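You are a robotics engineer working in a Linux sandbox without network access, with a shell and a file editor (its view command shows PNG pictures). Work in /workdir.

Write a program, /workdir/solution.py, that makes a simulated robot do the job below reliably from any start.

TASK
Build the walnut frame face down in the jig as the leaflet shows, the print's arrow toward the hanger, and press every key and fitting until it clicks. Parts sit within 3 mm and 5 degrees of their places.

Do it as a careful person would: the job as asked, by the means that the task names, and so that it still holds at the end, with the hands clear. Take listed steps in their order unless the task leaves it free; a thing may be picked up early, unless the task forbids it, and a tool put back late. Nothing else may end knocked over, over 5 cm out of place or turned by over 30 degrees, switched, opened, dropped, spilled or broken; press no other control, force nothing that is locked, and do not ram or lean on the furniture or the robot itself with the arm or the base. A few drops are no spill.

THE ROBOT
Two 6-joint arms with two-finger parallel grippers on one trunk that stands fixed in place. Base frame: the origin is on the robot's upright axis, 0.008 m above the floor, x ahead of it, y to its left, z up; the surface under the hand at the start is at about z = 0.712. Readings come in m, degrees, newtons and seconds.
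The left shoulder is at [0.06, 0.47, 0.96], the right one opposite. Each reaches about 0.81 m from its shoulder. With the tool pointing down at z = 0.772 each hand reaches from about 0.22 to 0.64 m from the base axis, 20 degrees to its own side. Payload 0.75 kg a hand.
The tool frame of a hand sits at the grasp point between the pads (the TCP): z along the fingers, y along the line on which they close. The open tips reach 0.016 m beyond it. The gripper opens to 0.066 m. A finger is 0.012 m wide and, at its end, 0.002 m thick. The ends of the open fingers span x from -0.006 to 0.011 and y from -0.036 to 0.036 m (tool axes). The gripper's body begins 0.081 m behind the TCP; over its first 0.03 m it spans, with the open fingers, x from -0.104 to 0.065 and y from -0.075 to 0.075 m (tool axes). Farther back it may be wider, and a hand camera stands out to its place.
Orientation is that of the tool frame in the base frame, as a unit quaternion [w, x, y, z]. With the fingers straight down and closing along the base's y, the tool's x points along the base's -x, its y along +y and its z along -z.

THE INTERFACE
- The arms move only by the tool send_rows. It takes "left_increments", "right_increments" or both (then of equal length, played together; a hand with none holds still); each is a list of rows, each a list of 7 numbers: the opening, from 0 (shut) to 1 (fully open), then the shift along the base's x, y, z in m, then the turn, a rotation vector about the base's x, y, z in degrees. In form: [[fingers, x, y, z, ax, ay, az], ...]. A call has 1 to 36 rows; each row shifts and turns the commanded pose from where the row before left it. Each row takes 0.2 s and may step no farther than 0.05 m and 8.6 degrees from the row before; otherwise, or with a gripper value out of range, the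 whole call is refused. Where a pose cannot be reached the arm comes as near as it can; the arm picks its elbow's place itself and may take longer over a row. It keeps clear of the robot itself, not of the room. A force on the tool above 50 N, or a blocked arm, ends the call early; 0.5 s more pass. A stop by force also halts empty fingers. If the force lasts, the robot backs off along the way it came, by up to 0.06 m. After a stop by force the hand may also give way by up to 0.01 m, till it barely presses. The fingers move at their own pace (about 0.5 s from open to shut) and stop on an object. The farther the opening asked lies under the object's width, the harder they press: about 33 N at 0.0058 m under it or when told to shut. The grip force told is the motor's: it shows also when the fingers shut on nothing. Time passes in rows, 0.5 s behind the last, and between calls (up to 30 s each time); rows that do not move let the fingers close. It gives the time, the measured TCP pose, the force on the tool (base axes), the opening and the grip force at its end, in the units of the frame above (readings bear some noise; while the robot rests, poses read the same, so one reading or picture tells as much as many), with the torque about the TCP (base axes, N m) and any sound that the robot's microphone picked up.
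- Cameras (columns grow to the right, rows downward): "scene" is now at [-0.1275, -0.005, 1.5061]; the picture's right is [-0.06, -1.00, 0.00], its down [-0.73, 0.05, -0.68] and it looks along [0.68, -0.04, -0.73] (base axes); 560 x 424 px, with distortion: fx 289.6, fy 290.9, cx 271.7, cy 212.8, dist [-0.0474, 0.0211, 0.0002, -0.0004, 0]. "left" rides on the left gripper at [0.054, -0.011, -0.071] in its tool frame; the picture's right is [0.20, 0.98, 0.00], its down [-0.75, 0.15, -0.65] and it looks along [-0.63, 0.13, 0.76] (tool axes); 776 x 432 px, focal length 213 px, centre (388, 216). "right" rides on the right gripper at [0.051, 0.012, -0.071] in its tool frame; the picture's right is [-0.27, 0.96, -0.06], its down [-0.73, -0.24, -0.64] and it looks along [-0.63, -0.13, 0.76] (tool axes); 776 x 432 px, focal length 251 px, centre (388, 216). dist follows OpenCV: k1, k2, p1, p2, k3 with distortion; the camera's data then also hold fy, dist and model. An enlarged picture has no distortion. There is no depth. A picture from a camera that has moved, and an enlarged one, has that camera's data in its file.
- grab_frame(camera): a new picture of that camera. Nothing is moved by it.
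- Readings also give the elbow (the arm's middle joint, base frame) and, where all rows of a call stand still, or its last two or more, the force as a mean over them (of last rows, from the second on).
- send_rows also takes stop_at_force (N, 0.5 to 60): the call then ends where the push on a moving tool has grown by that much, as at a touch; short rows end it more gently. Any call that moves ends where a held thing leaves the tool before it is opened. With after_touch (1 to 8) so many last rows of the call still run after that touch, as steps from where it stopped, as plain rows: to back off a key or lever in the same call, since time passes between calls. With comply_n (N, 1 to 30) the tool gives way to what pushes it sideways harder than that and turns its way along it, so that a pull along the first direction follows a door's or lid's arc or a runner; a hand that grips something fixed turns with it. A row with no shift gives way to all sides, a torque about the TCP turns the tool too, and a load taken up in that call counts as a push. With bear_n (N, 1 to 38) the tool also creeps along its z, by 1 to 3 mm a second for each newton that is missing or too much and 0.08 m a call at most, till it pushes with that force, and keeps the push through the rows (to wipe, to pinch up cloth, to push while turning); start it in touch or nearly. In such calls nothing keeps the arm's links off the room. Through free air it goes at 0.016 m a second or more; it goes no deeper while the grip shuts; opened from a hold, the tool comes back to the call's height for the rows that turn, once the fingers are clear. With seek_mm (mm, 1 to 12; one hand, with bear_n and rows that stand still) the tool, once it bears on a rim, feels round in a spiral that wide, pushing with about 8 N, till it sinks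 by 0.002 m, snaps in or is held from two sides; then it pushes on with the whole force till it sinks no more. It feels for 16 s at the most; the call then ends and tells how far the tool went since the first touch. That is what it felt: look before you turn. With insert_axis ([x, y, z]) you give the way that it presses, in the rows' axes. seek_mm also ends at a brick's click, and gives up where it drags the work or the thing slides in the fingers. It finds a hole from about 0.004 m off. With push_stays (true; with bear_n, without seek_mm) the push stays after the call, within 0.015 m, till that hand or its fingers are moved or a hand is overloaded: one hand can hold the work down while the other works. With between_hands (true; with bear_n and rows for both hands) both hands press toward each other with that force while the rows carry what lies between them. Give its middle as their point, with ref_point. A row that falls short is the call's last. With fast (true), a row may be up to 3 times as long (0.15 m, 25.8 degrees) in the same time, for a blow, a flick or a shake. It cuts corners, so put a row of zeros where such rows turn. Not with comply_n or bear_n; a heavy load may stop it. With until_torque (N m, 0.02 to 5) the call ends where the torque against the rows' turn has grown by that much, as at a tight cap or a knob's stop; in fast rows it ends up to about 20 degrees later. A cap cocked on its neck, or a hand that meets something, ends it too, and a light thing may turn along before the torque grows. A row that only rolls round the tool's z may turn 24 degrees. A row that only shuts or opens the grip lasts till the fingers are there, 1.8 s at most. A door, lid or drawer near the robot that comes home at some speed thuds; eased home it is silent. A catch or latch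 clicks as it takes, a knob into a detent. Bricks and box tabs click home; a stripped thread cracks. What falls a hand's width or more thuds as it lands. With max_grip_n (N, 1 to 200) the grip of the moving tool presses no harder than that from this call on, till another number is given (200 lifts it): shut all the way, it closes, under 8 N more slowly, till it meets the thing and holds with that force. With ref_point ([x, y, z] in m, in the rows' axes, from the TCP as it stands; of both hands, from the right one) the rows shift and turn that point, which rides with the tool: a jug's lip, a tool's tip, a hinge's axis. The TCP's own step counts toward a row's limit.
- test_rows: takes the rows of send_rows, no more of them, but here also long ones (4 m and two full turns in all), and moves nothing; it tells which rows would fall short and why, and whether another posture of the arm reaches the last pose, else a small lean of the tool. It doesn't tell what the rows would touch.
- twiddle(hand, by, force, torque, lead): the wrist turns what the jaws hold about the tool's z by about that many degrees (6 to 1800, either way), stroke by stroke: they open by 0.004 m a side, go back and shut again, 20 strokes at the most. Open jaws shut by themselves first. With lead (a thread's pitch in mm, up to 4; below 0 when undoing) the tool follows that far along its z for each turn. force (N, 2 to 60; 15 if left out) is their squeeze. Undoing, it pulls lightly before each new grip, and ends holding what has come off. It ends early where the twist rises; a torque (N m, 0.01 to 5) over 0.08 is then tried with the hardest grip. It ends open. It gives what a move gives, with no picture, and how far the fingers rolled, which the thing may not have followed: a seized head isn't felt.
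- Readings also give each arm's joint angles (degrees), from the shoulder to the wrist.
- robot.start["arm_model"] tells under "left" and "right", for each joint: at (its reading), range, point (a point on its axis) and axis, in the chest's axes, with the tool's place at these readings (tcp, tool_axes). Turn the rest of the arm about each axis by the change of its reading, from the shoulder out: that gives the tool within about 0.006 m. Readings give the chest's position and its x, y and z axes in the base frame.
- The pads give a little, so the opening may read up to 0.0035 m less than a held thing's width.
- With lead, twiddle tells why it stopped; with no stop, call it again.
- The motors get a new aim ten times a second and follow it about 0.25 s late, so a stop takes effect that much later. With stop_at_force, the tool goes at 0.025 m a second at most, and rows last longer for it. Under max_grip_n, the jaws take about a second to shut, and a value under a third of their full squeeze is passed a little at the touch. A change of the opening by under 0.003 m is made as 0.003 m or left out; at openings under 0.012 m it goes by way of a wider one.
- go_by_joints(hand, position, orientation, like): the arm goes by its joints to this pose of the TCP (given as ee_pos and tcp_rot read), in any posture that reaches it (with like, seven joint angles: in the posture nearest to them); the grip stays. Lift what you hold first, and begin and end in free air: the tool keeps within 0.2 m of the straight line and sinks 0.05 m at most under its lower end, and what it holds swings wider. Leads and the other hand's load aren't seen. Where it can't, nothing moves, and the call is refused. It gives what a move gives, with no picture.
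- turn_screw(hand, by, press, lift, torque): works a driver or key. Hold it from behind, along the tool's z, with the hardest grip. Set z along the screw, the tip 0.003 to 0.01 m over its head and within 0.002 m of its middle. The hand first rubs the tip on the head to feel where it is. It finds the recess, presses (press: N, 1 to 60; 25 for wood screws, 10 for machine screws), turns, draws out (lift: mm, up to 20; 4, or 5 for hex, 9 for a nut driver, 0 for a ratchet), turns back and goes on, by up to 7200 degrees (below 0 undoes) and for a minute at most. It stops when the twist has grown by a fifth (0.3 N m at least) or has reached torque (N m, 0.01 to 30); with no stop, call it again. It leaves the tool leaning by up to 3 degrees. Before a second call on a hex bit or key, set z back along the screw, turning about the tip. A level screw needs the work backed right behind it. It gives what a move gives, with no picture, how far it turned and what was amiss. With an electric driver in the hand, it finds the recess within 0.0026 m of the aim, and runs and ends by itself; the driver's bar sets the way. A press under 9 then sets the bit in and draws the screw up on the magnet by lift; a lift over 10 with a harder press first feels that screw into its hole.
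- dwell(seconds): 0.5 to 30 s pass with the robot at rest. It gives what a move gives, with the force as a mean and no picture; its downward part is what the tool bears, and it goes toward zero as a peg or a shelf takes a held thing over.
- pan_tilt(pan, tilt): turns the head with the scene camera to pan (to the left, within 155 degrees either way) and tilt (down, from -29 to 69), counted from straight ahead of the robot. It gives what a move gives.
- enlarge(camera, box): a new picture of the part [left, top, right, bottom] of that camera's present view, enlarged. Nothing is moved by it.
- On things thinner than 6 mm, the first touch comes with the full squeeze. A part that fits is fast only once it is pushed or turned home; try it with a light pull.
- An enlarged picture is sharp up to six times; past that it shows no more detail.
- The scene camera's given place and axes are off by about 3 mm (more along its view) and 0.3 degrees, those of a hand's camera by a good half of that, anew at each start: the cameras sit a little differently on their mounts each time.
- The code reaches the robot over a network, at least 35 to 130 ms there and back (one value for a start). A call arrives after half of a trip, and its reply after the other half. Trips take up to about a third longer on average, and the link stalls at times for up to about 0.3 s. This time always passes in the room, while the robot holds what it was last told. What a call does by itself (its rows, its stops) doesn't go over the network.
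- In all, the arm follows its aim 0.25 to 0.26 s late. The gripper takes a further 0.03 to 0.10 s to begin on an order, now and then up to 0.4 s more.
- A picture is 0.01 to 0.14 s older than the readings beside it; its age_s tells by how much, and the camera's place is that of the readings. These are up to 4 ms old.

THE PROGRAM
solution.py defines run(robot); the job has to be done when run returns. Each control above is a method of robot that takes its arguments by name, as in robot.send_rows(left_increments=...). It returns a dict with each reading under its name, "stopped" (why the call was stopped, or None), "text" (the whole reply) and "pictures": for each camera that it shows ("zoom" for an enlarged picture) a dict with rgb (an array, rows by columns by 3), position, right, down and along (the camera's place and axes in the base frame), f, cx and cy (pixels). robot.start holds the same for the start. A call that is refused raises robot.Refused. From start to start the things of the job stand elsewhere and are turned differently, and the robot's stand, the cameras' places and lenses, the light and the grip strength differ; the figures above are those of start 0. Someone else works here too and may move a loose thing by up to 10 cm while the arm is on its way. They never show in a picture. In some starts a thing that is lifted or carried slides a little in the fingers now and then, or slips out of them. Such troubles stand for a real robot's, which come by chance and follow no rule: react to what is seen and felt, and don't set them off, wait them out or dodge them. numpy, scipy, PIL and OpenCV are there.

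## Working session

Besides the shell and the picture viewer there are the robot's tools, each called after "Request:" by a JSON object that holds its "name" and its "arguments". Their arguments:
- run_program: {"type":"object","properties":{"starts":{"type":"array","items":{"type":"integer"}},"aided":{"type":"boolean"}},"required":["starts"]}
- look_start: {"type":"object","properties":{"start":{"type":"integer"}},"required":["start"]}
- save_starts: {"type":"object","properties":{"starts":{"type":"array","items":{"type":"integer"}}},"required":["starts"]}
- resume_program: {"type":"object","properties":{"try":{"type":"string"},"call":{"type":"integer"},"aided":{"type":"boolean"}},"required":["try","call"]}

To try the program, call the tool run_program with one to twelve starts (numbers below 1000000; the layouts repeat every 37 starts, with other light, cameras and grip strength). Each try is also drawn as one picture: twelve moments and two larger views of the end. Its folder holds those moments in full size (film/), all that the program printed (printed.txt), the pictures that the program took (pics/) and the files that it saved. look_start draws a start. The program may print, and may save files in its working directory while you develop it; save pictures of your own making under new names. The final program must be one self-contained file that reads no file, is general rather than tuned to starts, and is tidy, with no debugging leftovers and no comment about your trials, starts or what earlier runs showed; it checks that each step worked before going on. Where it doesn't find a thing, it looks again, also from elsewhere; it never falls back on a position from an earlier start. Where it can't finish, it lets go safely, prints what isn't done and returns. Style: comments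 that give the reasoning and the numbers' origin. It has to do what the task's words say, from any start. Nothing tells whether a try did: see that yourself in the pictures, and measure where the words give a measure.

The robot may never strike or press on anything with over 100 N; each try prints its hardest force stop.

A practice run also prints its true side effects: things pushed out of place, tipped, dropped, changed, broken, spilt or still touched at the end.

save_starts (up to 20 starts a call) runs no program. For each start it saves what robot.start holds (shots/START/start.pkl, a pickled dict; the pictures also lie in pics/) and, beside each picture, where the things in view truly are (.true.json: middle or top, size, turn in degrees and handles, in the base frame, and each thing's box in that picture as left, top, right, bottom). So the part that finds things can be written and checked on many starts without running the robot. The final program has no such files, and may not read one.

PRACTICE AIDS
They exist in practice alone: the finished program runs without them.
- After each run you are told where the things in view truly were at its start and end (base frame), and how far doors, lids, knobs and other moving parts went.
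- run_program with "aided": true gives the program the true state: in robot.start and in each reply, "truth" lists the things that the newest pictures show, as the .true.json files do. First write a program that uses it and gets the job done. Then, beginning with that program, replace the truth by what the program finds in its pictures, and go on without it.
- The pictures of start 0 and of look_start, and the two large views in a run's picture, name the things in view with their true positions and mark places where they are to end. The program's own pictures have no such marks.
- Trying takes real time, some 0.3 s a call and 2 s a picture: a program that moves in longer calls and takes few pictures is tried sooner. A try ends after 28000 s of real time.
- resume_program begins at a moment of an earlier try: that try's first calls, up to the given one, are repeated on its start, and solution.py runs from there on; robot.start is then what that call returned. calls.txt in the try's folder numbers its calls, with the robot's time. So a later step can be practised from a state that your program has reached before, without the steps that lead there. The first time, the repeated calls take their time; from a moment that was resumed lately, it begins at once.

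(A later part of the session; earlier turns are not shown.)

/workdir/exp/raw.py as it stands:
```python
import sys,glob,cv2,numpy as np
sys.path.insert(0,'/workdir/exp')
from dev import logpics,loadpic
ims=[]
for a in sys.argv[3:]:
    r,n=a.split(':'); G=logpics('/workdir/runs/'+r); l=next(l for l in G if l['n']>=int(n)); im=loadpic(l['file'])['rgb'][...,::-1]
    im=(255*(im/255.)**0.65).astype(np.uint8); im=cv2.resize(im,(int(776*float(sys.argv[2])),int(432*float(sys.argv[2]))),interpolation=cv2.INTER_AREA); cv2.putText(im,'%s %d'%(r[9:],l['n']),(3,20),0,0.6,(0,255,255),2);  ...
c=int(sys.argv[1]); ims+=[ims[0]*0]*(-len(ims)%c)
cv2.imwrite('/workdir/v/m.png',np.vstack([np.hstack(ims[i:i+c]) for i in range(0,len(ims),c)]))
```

```bash
cd /workdir && for d in runs/043_*; do echo $d; grep -hE "TROUBLE|LOST|TIPPED|RIGHTING|ALL DONE|LAID|spot again|AGAIN|File" $d/out.txt | cut -c1-150; done
```

```text
runs/043_start194
[83 263s] AGAIN [(array([522.44, -87.94, 750.63]), 1.0935617087293792)]
[83 263s] TIPPED long 59 47.929950679424216 1
[86 291s]   spot again 0.9 0 1
[116 338s] LAID [1.29 1.09 0.   0.   0.   0.12]
[143 467s] AGAIN [(array([520.39, -73.15, 750.  ]), 0.6419148409711377)]
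[143 467s] TIPPED long -59.5 34.64022473836299 -1
[146 490s]   spot again 0.86 0 1
[159 510s] LAID [-0.54  0.06  0.    0.    0.   -0.02]
[171 539s] TROUBLE a pose is out of the left arm's reach
[206 631s] AGAIN [(array([402.67,  89.81, 731.85]), 89.07724208020845)]
[206 631s] TIPPED short 59 12.978874814533532 89
[214 650s] TROUBLE a pose is out of the left arm's reach
[255 753s] AGAIN [(array([444.58, 101.18, 730.89]), 154.30486753169313)]
[255 753s] TIPPED short 148 28.118666354733307 154
[256 766s] RIGHTING 154 41.63303023663603 ('right', array([ 438.98, -380.18,  732.2 ]), np.int64(6)) 1
[261 774s] TROUBLE the fingers closed to 23 mm on the short
[278 806s] RIGHTING 154 51.53206190414945 ('right', array([ 438.98, -380.18,  732.2 ]), np.int64(6)) 1
[280 817s]   spot again 0.94 90 154
[280 818s] RIGHTING 90 22.71860980087912 ('left', array([448.2 ,  98.26, 719.97]), np.int64(1)) 1
[308 875s]   spot again 0.59 71 0
[308 875s] TROUBLE a short is no longer where it was
[312 933s] AGAIN [(array([370.62,  41.89, 735.05]), 0.7974110086981743)]
[340 994s] LAID [ 0.64  0.54  0.    0.    0.   -0.21]
[369 1058s] AGAIN [(array([390.45, 167.09, 731.77]), 89.30631618726831)]
[369 1058s] TIPPED short 59 33.321152887376016 89
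[370 1068s] RIGHTING 89 22.26078613540368 ('left', array([383.26, 155.93, 719.97]), np.int64(1)) 1
[398 1118s] LAID [ 0.65 -0.86  0.    0.    0.    0.3 ]
[398 1118s] ALL DONE
runs/043_start195
[58 143s] TIPPED long 59 inf 0
[86 205s] LAID [ 0.5   0.25  0.    0.    0.   -0.06]
[114 351s] AGAIN [(array([428.36, -20.07, 749.23]), 108.80156369300592)]
[114 351s] TIPPED long -59.5 31.79570136516227 -109
[115 366s] RIGHTING -109 23.5337887660764 ('left', array([430.65, -45.87, 754.47]), np.int64(0)) 1
[117 372s]   spot again 0.86 161 109
[117 373s] RIGHTING 161 28.64473697905281 ('left', array([427.12, 221.98, 732.32]), np.int64(1)) 1
[119 378s]   spot again 0.9 141 161
[119 379s] RIGHTING -141 inf () 1
[119 379s] TROUBLE no hand can bring the long to its place
[169 530s] RIGHTING -141 inf () 0
[169 530s] TROUBLE no hand can bring the long to its place
[219 676s] RIGHTING -141 inf () 0
[219 676s] TROUBLE no hand can bring the long to its place
[269 820s] RIGHTING -141 inf () 1
[269 820s] TROUBLE no hand can bring the long to its place
[319 965s] RIGHTING -141 inf () 1
[319 965s] TROUBLE no hand can bring the long to its place
[369 1102s] RIGHTING -141 inf () 1
[369 1102s] TROUBLE no hand can bring the long to its place
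[419 1233s] RIGHTING -141 inf () 1
[419 1233s] TROUBLE no hand can bring the long to its place
[469 1361s] RIGHTING -141 inf () 1
[469 1361s] TROUBLE no hand can bring the long to its place
[470 1367s] File "solution.py", line 2416, in attempt File "solution.py", line 1948, in lay_moulding File "solution.py", line 1932, in fetch File "sol
runs/043_start196
[83 295s] AGAIN [(array([423.27,  35.35, 749.86]), 89.81520522934308)]
[83 295s] TIPPED long 59 30.36451826267129 90
[86 316s]   spot again 0.87 87 90
[111 455s] AGAIN [(array([438.55,  32.3 , 753.4 ]), 83.80551459975756)]
[111 455s] TIPPED long 148 27.9812283154169 -84
[112 469s] RIGHTING -84 20.725637251024786 ('left', array([436.85,  54.83, 754.59]), np.int64(0)) 1
[114 476s]   spot again 0.8 153 84
[114 476s] RIGHTING 153 39.698927975771646 ('left', array([322.72, 365.32, 732.24]), np.int64(6)) 0
[117 481s]   spot again 0.86 153 153
[126 497s] RIGHTING 90 22.139307731526625 ('left', array([438.99,  34.34, 736.49]), np.int64(1)) 0
[141 533s]   spot again 0.89 0 0
[153 547s] LAID [ 0.38 -0.46  0.    0.    0.    0.1 ]
[178 668s] AGAIN [(array([420.43,  36.52, 749.85]), 89.95720291751182)]
[178 668s] TIPPED long 59 28.187819554042683 90
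[179 682s] RIGHTING 90 22.568483650704056 ('left', array([347.97, 296.52, 719.97]), np.int64(1)) 0
[181 687s]   spot again 0.84 88 90
[194 713s]   spot again 0.41 25 0
[194 713s] TROUBLE a long is no longer where it was
[198 725s] AGAIN [(array([349.61, 283.69, 735.58]), 90.58196567022944)]
[208 760s] RIGHTING 91 22.142694455469105 ('left', array([438.99,  34.34, 736.49]), np.int64(1)) 0
[223 803s]   spot again 0.86 0 0
[235 820s] LAID [ 1.18 -0.51  0.    0.    0.   -0.13]
[260 935s] AGAIN [(array([349.23, 315.67, 728.26]), 115.64365768885816)]
[260 935s] TIPPED short -59.5 32.644130566208474 -116
[261 948s] RIGHTING -116 26.282469543978586 ('left', array([347.6 , 278.65, 738.07]), np.int64(0)) 1
[274 977s]   spot again 0.86 0 0
[285 1003s]   spot again 0.91 1 0
[305 1033s] LAID [1.25 0.3  0.   0.   0.   0.48]
[331 1100s] AGAIN [(array([354.03, 242.29, 732.1 ]), 89.81741863454445)]
[331 1100s] TIPPED short 59 33.18781955404268 90
[356 1167s] AGAIN [(array([345.98, 238.98, 732.6 ]), 154.49999886437277)]
[356 1167s] TIPPED short 148 27.626469696852684 155
[357 1179s] RIGHTING 155 29.82419420458045 ('left', array([347.08, 253.65, 732.24]), np.int64(1)) 1
[367 1198s] RIGHTING 90 22.139307731526625 ('left', array([346.61, 230.83, 719.97]), np.int64(1)) 1
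[394 1240s] LAID [ 0.16 -0.56  0.    0.    0.   -0.51]
[394 1240s] ALL DONE
runs/043_start197
[100 285s] AGAIN [(array([384.61, 167.82, 731.46]), 89.92273815815537)]
[100 285s] TIPPED long 59 34.47812902248161 90
[128 409s] AGAIN [(array([377.6 , 155.63, 727.83]), 153.51447471944763)]
[128 409s] TIPPED long 148 27.742862698983494 154
[129 423s] RIGHTING 154 30.403364848309494 ('left', array([370.37, 112.74, 732.21]), np.int64(1)) 1
[140 440s] RIGHTING 90 22.289307731526623 ('left', array([377.35, 159.78, 719.97]), np.int64(1)) 1
[143 445s]   spot again 0.95 102 90
[182 520s] LAID [ 0.25  0.29  0.    0.    0.   -0.2 ]
[210 616s] AGAIN [(array([367.83, 104.69, 733.21]), 90.77504438801475)]
[210 616s] TIPPED long 59 47.04501391486202 91
[211 628s] RIGHTING 91 22.278647636516055 ('left', array([367.64,  90.14, 719.97]), np.int64(1)) 1
[247 703s] LAID [-0.33 -0.17  0.    0.    0.    0.07]
[277 775s] AGAIN [(array([371.39, 112.  , 728.99]), 115.95374514142043)]
[277 775s] TIPPED short -59.5 34.7514593195535 -116
[278 787s] RIGHTING -116 26.521700345336924 ('left', array([380.19, 108.98, 738.03]), np.int64(0)) 1
[318 858s] LAID [-0.51 -0.09  0.    0.    0.    0.04]
[346 943s] AGAIN [(array([373.37, 101.63, 733.6 ]), 90.53701161402512)]
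[346 943s] TIPPED short 59 34.16990010868258 91
[372 1024s] AGAIN [(array([367.44,  99.67, 733.2 ]), 156.11795093909257)]
[372 1024s] TIPPED short 148 27.662353402057377 156
[373 1037s] RIGHTING 156 29.237405541949613 ('left', array([370.37, 112.74, 732.21]), np.int64(1)) 0
[383 1059s] RIGHTING 90 22.20597439819329 ('left', array([367.64,  90.14, 719.97]), np.int64(1)) 1
[411 1103s] LAID [-0.43  0.13  0.    0.    0.   -0.04]
[411 1103s] ALL DONE
```

```bash
cd /workdir; grep -h -A3 "TIPPED long -59" runs/043_start195/out.txt | cut -c1-150; grep -h -B6 -A3 "out of the left" runs/043_start194/out.txt | cut -c1-150; python3 exp/raw.py 2 0.9 043_start195:117 043_start195:119 043_start196:114 043_start196:117
```

```text
[114 351s] TIPPED long -59.5 31.79570136516227 -109
[115 365s]   true long moulding [0.525, -0.056, 0.753] 89.0 0
[115 365s]   true long moulding [0.42, -0.019, 0.749] 57.0 117
[115 365s] state saved 115
[159 512s] take short left (180, -10, 0, 6.5) [532. 366. 735.]
[163 523s]   spot short 0.96
[163 523s]  look l [-0.  -0.  -0.6  0.  -0.1 -0. ] jig 0.00/0 | short 0.97/147 [ 0.2  0.1 -0. ]
[165 525s]  lower 1 [ 0.   1.2 -0.2 -0.1 -0.2  0.3] [-4.6  2.   2.2]
[166 526s]  width 27.4 of 28.1 32.9
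[168 534s]   hold 0.96 0 [ 0.62 -0.06  0.3   0.12  0.32 -0.27]
[171 539s] TROUBLE a pose is out of the left arm's reach
[183 563s] take short left  [381.  97. 734.]
[185 573s]   spot short 0.97
[185 573s]  look l [-0.1 -0.  -0.3 -0.2 -0.  -0. ] jig 0.94/109 | short 0.96/136 [-0.1 -0.2 -0. ]
--
[207 641s]   true short moulding [0.404, 0.093, 0.728] 69.0 90
[207 642s] take short left  [403.  90. 732.]
[209 646s]   spot short 0.91
[209 646s]  look l [-0.2 -0.2 -1.  -0.  -0.2  0.1] jig 0.98/121 | short 0.90/152 [-0.2 -1.2  0.1]
[213 649s]  lower 3 [ 0.7 -0.5  0.5 -0.  -0.   0. ] [-4.7  4.7  2.2]
[214 650s]  width 21.2 of 22.5 32.6
[214 650s] TROUBLE a pose is out of the left arm's reach
[218 657s]   hold 0.96 0 [ 1.67 -0.06 -1.57 -0.25 -0.47  0.2 ]
[231 680s] take short left  [403.  92. 732.]
[233 691s]   spot short 0.94
```

View /workdir/v/m.png

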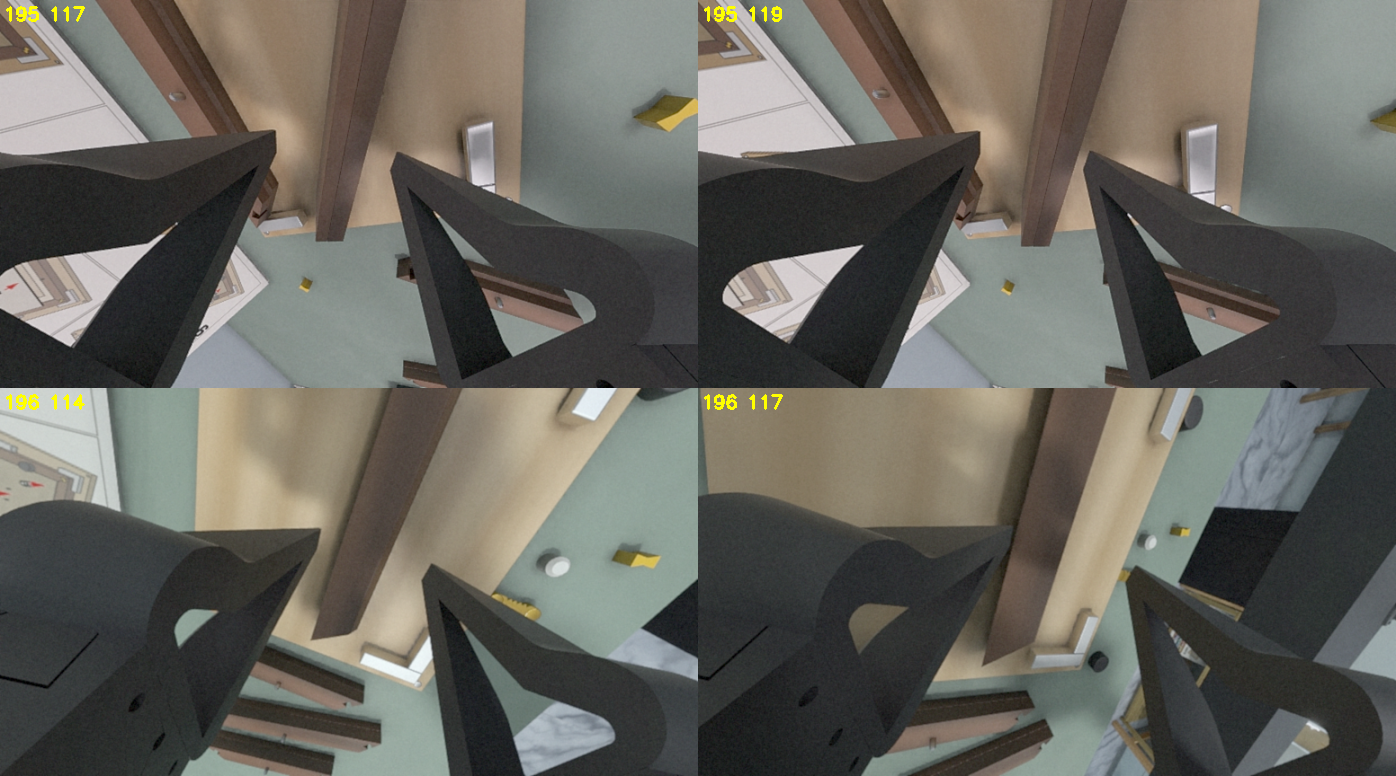

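```bash
cd /workdir && ls src && wc -l src/*.py
```

```text
10_geometry.py
20_shapes.py
30_vision.py
40_kinematics.py
50_arm.py
60_bench.py
70_calibration.py
75_grasps.py
80_job.py
90_run.py
   177 src/10_geometry.py
   167 src/20_shapes.py
   305 src/30_vision.py
    62 src/40_kinematics.py
   328 src/50_arm.py
   302 src/60_bench.py
   108 src/70_calibration.py
   192 src/75_grasps.py
   887 src/80_job.py
    13 src/90_run.py
  2541 total
```

```bash
cd /workdir && cat src/75_grasps.py
```

```text
# ---------------------------------------------------------------------------------------------
# Grasps. The jig lies at the edge of both arms' reach, so the tool has to lean there, and a part
# must be taken with the lean that it will be set down with. The fingers always close level.
# ---------------------------------------------------------------------------------------------

# For each kind: the turns (degrees) that leave it the same; the twist that closing fingers take out;
# the places along it (mm); and the ways to span it: heading, width, the fingertips' y and z, and a cost.
ACROSS = ((0,), 10, (0, 25, -25, 45, -45, 60, -60),
          [(h, *span) for h in (0, 180) for span in ((30, 15, 6.5, 0), (24, 12, 17, 2))])
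HOLDS = {"long": ACROSS, "short": ACROSS,
         "key": ((0, 180), 34, (0,), ((0, 8.8, 0, 8.5, 0), (90, 13.6, 0, 8.5, 1.5))),
         "hanger": ((0,), 20, (0,), [(h, 44 if h % 180 else 12, 0, 5, h % 180 / 60) for h in (0, 90, 180, 270)]),
         "button": (range(0, 360, 15), 0, (0,), ((0, 24, 0, 5, 0),)),
         "buffer": (range(0, 360, 15), 0, (0,), ((0, 15, 0, 5, 0),))}
LEANS = (-40, -34, -27, -19, -10, 0, 10, 19, 27, 34, 40, 46)      # below 0, the camera is on the upper side
BITE = 12       # how far (mm) the fingers reach over a sheet's edge; the mount's border is 21 wide


class Grasp:
    """The tool's pose T in a part's frame, from its axes R and the fingertips' place."""

    def __init__(self, R, tip, width, cost, label=""):
        self.T, self.width, self.cost, self.label = pose(R, tip - R @ TIP), width, cost, label

    @functools.lru_cache(maxsize=64)
    def askew(self, twist, sway):
        pinch = shift(apply(self.T, TIP))
        return pinch @ turn(EZ * twist * DEG) @ turn(cross(self.T[:3, 1], EZ) * sway * DEG) @ inv(pinch) @ self.T


def grasps_of(bench, kind):
    _, _, places, spans = HOLDS[kind]
    return [Grasp(tool_axes(heading, lean), bench.mm(along, y, z), bench.mm(width),
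                  cost + ((lean + 4) / 25) ** 2 + (along / 35) ** 2, (heading, lean, along, z))
            for (heading, width, y, z, cost), lean, along in itertools.product(spans, LEANS, places)]


def turning_grasps(bench, part):
    """About the part's middle and from all sides: two of them that lean opposite ways turn it over."""
    return [Grasp(R, part.shape.centre + depth * MM * R[:, 2], bench.mm(width), 2 - depth, (heading, lean, depth))
            for (heading, width, *_), lean, depth in itertools.product(HOLDS[part.kind][3], range(-180, 180, 15), (1, -1.5))
            for R in [tool_axes(heading, lean)]]


def sheet_grasps(bench, edge):
    """By its faces, at the top (1) or bottom (-1) edge; off the middle, to stay clear of the moulding's stud."""
    grasps = []
    for flip, slant, along in itertools.product((1, -1), (0, 15, -15, 30, -30), (25, -25)):
        y, z = flip * EZ, rot(EZ * slant * DEG) @ (-edge * EX)
        tip = bench.mm(edge * (DIM["sheet_x"] - BITE), along, DIM["sheet_z"] / 2)
        grasps.append(Grasp(np.c_[cross(y, z), y, z], tip, bench.mm(DIM["sheet_z"]), (slant / 25) ** 2, (flip, slant, along)))
    return grasps


class Stance:
    """An arm's tool in a grasp of a part that is at place. The fingers may come at it askew by a twist and
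    a sway (degrees), which they take out as they close."""

    def __init__(self, arm, grasp, part, place, cost, twist=0, sway=0):
        self.arm, self.grasp, self.part, self.place, self.T = arm, grasp, part, place, place @ grasp.askew(twist, sway)
        self.span = grasp.width + 0.012 * (abs(twist) + abs(sway)) * DEG        # a finger is 0.012 m wide
        # A stretched arm is soft and steers badly; at 0.606 m from the shoulder, the wrist is at its end.
        stretch = math.dist(self.T[:3, 3] - 0.2 * self.T[:3, 2], arm.chain.points[1])
        cost, possible = cost + grasp.cost + 2 * bool(twist) + (twist / 14) ** 2 + 3 * bool(sway), stretch < 0.598
        if part.kind in LOOSE:      # the fingers must point downward, and neither may pass over the part
            cost += (self.T[2, 1] / (10 * DEG)) ** 2
            possible = possible and self.T[2, 2] < -0.5 and grasp.width * abs(sway) * DEG < 6 * MM
        self.cost = cost + (max(0, stretch - 0.52) / 0.037) ** 2 + arm.bench.snagged(self.T) if possible else math.inf

    def play(self):
        """How far each finger can stand off the part; 0 if the stance is not possible, with 4 mm of reach in hand."""
        arm, q = self.arm, self.arm.reach(self.T)
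        farther = shift(4 * MM * unit(self.T[:3, 3] - arm.shoulder)) @ self.T
        if q is None or abs(q[5]) > 170 * DEG or arm.reach(farther) is None:
            return 0
        if arm.forearm_room(arm.chain.links(q)[1]) < 5 * MM or arm.deck_room(q) < 3 * MM:
            return 0
        if q[4] < 25 * DEG and abs(q[3]) > 80 * DEG:        # bent upward, the wrist would flip over as the hand rises
            return 0
        for play, oversize, cramp in ((7 * MM, 5, 0), (3 * MM, 5, 1), (3 * MM, 0.5, 6)):
            self.cramp = cramp + 30 * (abs(q[5]) > 152 * DEG)       # the wrist should have some roll left for corrections
            hands = (hand_at(shift(h * EZ) @ self.T, self.span + 2 * play, oversize) for h in (0, 0.02))
            if all(arm.bench.room([hand], skip=[self.part]) > min(1.5, 1.5 * oversize) * MM for hand in hands):
                return play
        return 0


def stances(arms, grasps, part, places, skews=((0, 0),)):
    """For each arm and grasp, the stances within reach at these places (cost, pose), cheapest first."""
    places = [(cost, place @ turn(EZ * yaw * DEG)) for cost, place in places for yaw in HOLDS.get(part.kind, [(0,)])[0]]
    found = {}
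    for arm, grasp in itertools.product(arms, grasps):
        options = (Stance(arm, grasp, part, place, cost, *skew) for cost, place in places for skew in skews)
        found[arm, grasp] = sorted((s for s in options if s.cost < math.inf), key=lambda s: s.cost)
    return found


def best_pair(takes, leaves, limit=math.inf):
    """(cost, stance, stance) for taking and leaving with one arm and grasp; only (limit,) if none costs less."""
    best = (limit,)
    both = [(a, leaves[key]) for key, a in takes.items() if a and leaves.get(key)]
    for firsts, seconds in sorted(both, key=lambda pair: pair[0][0].cost + pair[1][0].cost):
        a = next((s for s in firsts if s.cost + seconds[0].cost < best[0] and s.play), None)
        b = a and next((s for s in seconds if s.cost + a.cost < best[0] and s.play), None)
        if b:
            best = min(best, (a.cost + b.cost + a.cramp + max(0, b.cramp - 1), a, b), key=lambda pair: pair[0])
    return best


def free_spots(bench, part, faces=(UPRIGHT,)):
    """Places (cost, pose) at which the part can rest for a while: on the empty jig, or on the table before it."""
    spots = [(x, y, -DIM["plate_z"]) for x in (-160, -190) for y in (0, 50, -50, 100, -100)]
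    spots += [(x, y, -DIM["plate_z"]) for x in (-120, -60, -170) for y in (210, -210, 280, -280, 350, -350)]
    if part.kind in MOULDINGS:
        spots = [(x, y, 0) for x in (-20, 0) for y in (0, 25, -25)] + spots
    yaws = (45, 135, 0, 90) if part.kind == "key" else range(0, 360, 360 if part.kind in ROUND else 30)
    turns = [turn(EZ * yaw * DEG) @ resting(part.shape, face) for face in faces
             for yaw in (yaws if face == UPRIGHT or part.kind in MOULDINGS else range(45, 360, 90))]
    places = []
    for spot, T in itertools.product(spots, turns):
        T = bench.jig.T @ shift(bench.mm(*spot)) @ T
        there, lifted = part.at(T), part.at(shift(8 * MM * EZ) @ T)
        clear = lifted.gap(bench.jig) > 7 * MM and all(there.gap(b) > 0.012
                                                       for b in bench.bodies if b not in (part, bench.jig))
        if clear and bench.on_table(apply(T, part.shape.corners), 0.012).all():
            places.append((0.2 * len(places) / len(turns), T))      # they come in the order of preference
    return places


def flipped(shape):
    """The turn that stands a shape on its head; a key looks the same either way up."""
    return shift(shape.centre) @ turn(EX * math.pi) @ shift(-shape.centre)


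def as_held(arm, places):
    """The best stance, or None, in which the arm can bring its load to one of these places without a new grasp."""
    tool = inv(arm.held.T)
    options = stances([arm], [Grasp(tool[:3, :3], apply(tool, TIP), arm.width, 0)], arm.held, places)
    return (*best_pair(options, options), None)[1]


def roll_of(moulding):
    return math.atan2(moulding.T[2, 1], moulding.T[2, 2])


def righting_leg(arms, part):
    """No finger can get under a moulding, so one that has fallen over is set down on an edge, rolled some 12 degrees
    past its balance, and tips onto the next face."""
    bench, quarters = arms[0].bench, round(roll_of(part) / (90 * DEG)) % 4
    # On its outer wall, its back or its inner side: its width there, the fingertips' y and z, and that roll.
    width, y, z, roll = {1: (24, 15, 12, 36), 2: (30, 15, 8, 123), 3: (24, 10, 12, -40)}[quarters]
    grasps = [Grasp(rot(-EX * quarters * 90 * DEG) @ tool_axes(heading, lean), bench.mm(along, y, z), bench.mm(width),
                    (lean / 25) ** 2 + (along / 35) ** 2)
              for heading, lean, along in itertools.product((0, 180), LEANS, (20, -20, 40, -40))]       # beside the stud
    spots = [(cost + drop, shift(drop * MM * EZ) @ T) for cost, T in free_spots(bench, part, [(roll, 0, 0)])
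             for drop in (0, 4, 8)]
    return best_pair(stances(arms, grasps, part, [(0, part.T)]), stances(arms, grasps, part, spots))


def next_leg(arms, part, places):
    """How to take the part and where to carry it: to one of its places, or else to a spot from which another
    grasp or the other arm can. Returns the cost, the stances to take and to leave it, and whether it is then there."""
    bench, twist = arms[0].bench, HOLDS[part.kind][1]
    tipped, usual = tilt_of(part.T) > 45 * DEG, grasps_of(bench, part.kind)
    if tipped and part.kind in MOULDINGS:
        return *righting_leg(arms, part), False
    grasps = usual + turning_grasps(bench, part) * tipped
    skews = list(itertools.product({0, twist / 2, -twist / 2, twist, -twist}, (0, 10, -10, 20, -20)))
    takes = stances(arms, grasps, part,
                    [(0, part.T)] + [(0, part.T @ flipped(part.shape))] * (tipped and part.kind == "key"), skews)
    leaves = stances(arms, usual, part, places)
    least = [best_pair(s, s)[0] / 2 for s in (takes, leaves)]
    best, stops = (*best_pair(takes, leaves), True), []
    for cost, spot in free_spots(bench, part, (UPRIGHT, *FACES[part.kind] * tipped)):
        detour = 4 + cost       # the cost of a second grasp
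        if best[0] <= sum(least) + detour:
            return best
        stops.append(stances(arms, grasps, part, [(0, spot)]))
        first = best_pair(takes, stops[-1], best[0] - detour - least[1])
        second = best_pair(stops[-1], leaves, best[0] - detour - first[0]) if first[1:] else ()
        if second[1:]:
            best = (first[0] + second[0] + detour, *first[1:], False)
    if best[0] == math.inf:     # then by way of two spots
        lasts = [stop for stop in stops if best_pair(stop, leaves)[1:]]
        for stop in stops:
            first = best_pair(takes, stop, best[0] - 20)
            if first[1:] and any(best_pair(stop, last)[1:] for last in lasts):
                best = (first[0] + 20, *first[1:], False)
    return best
```

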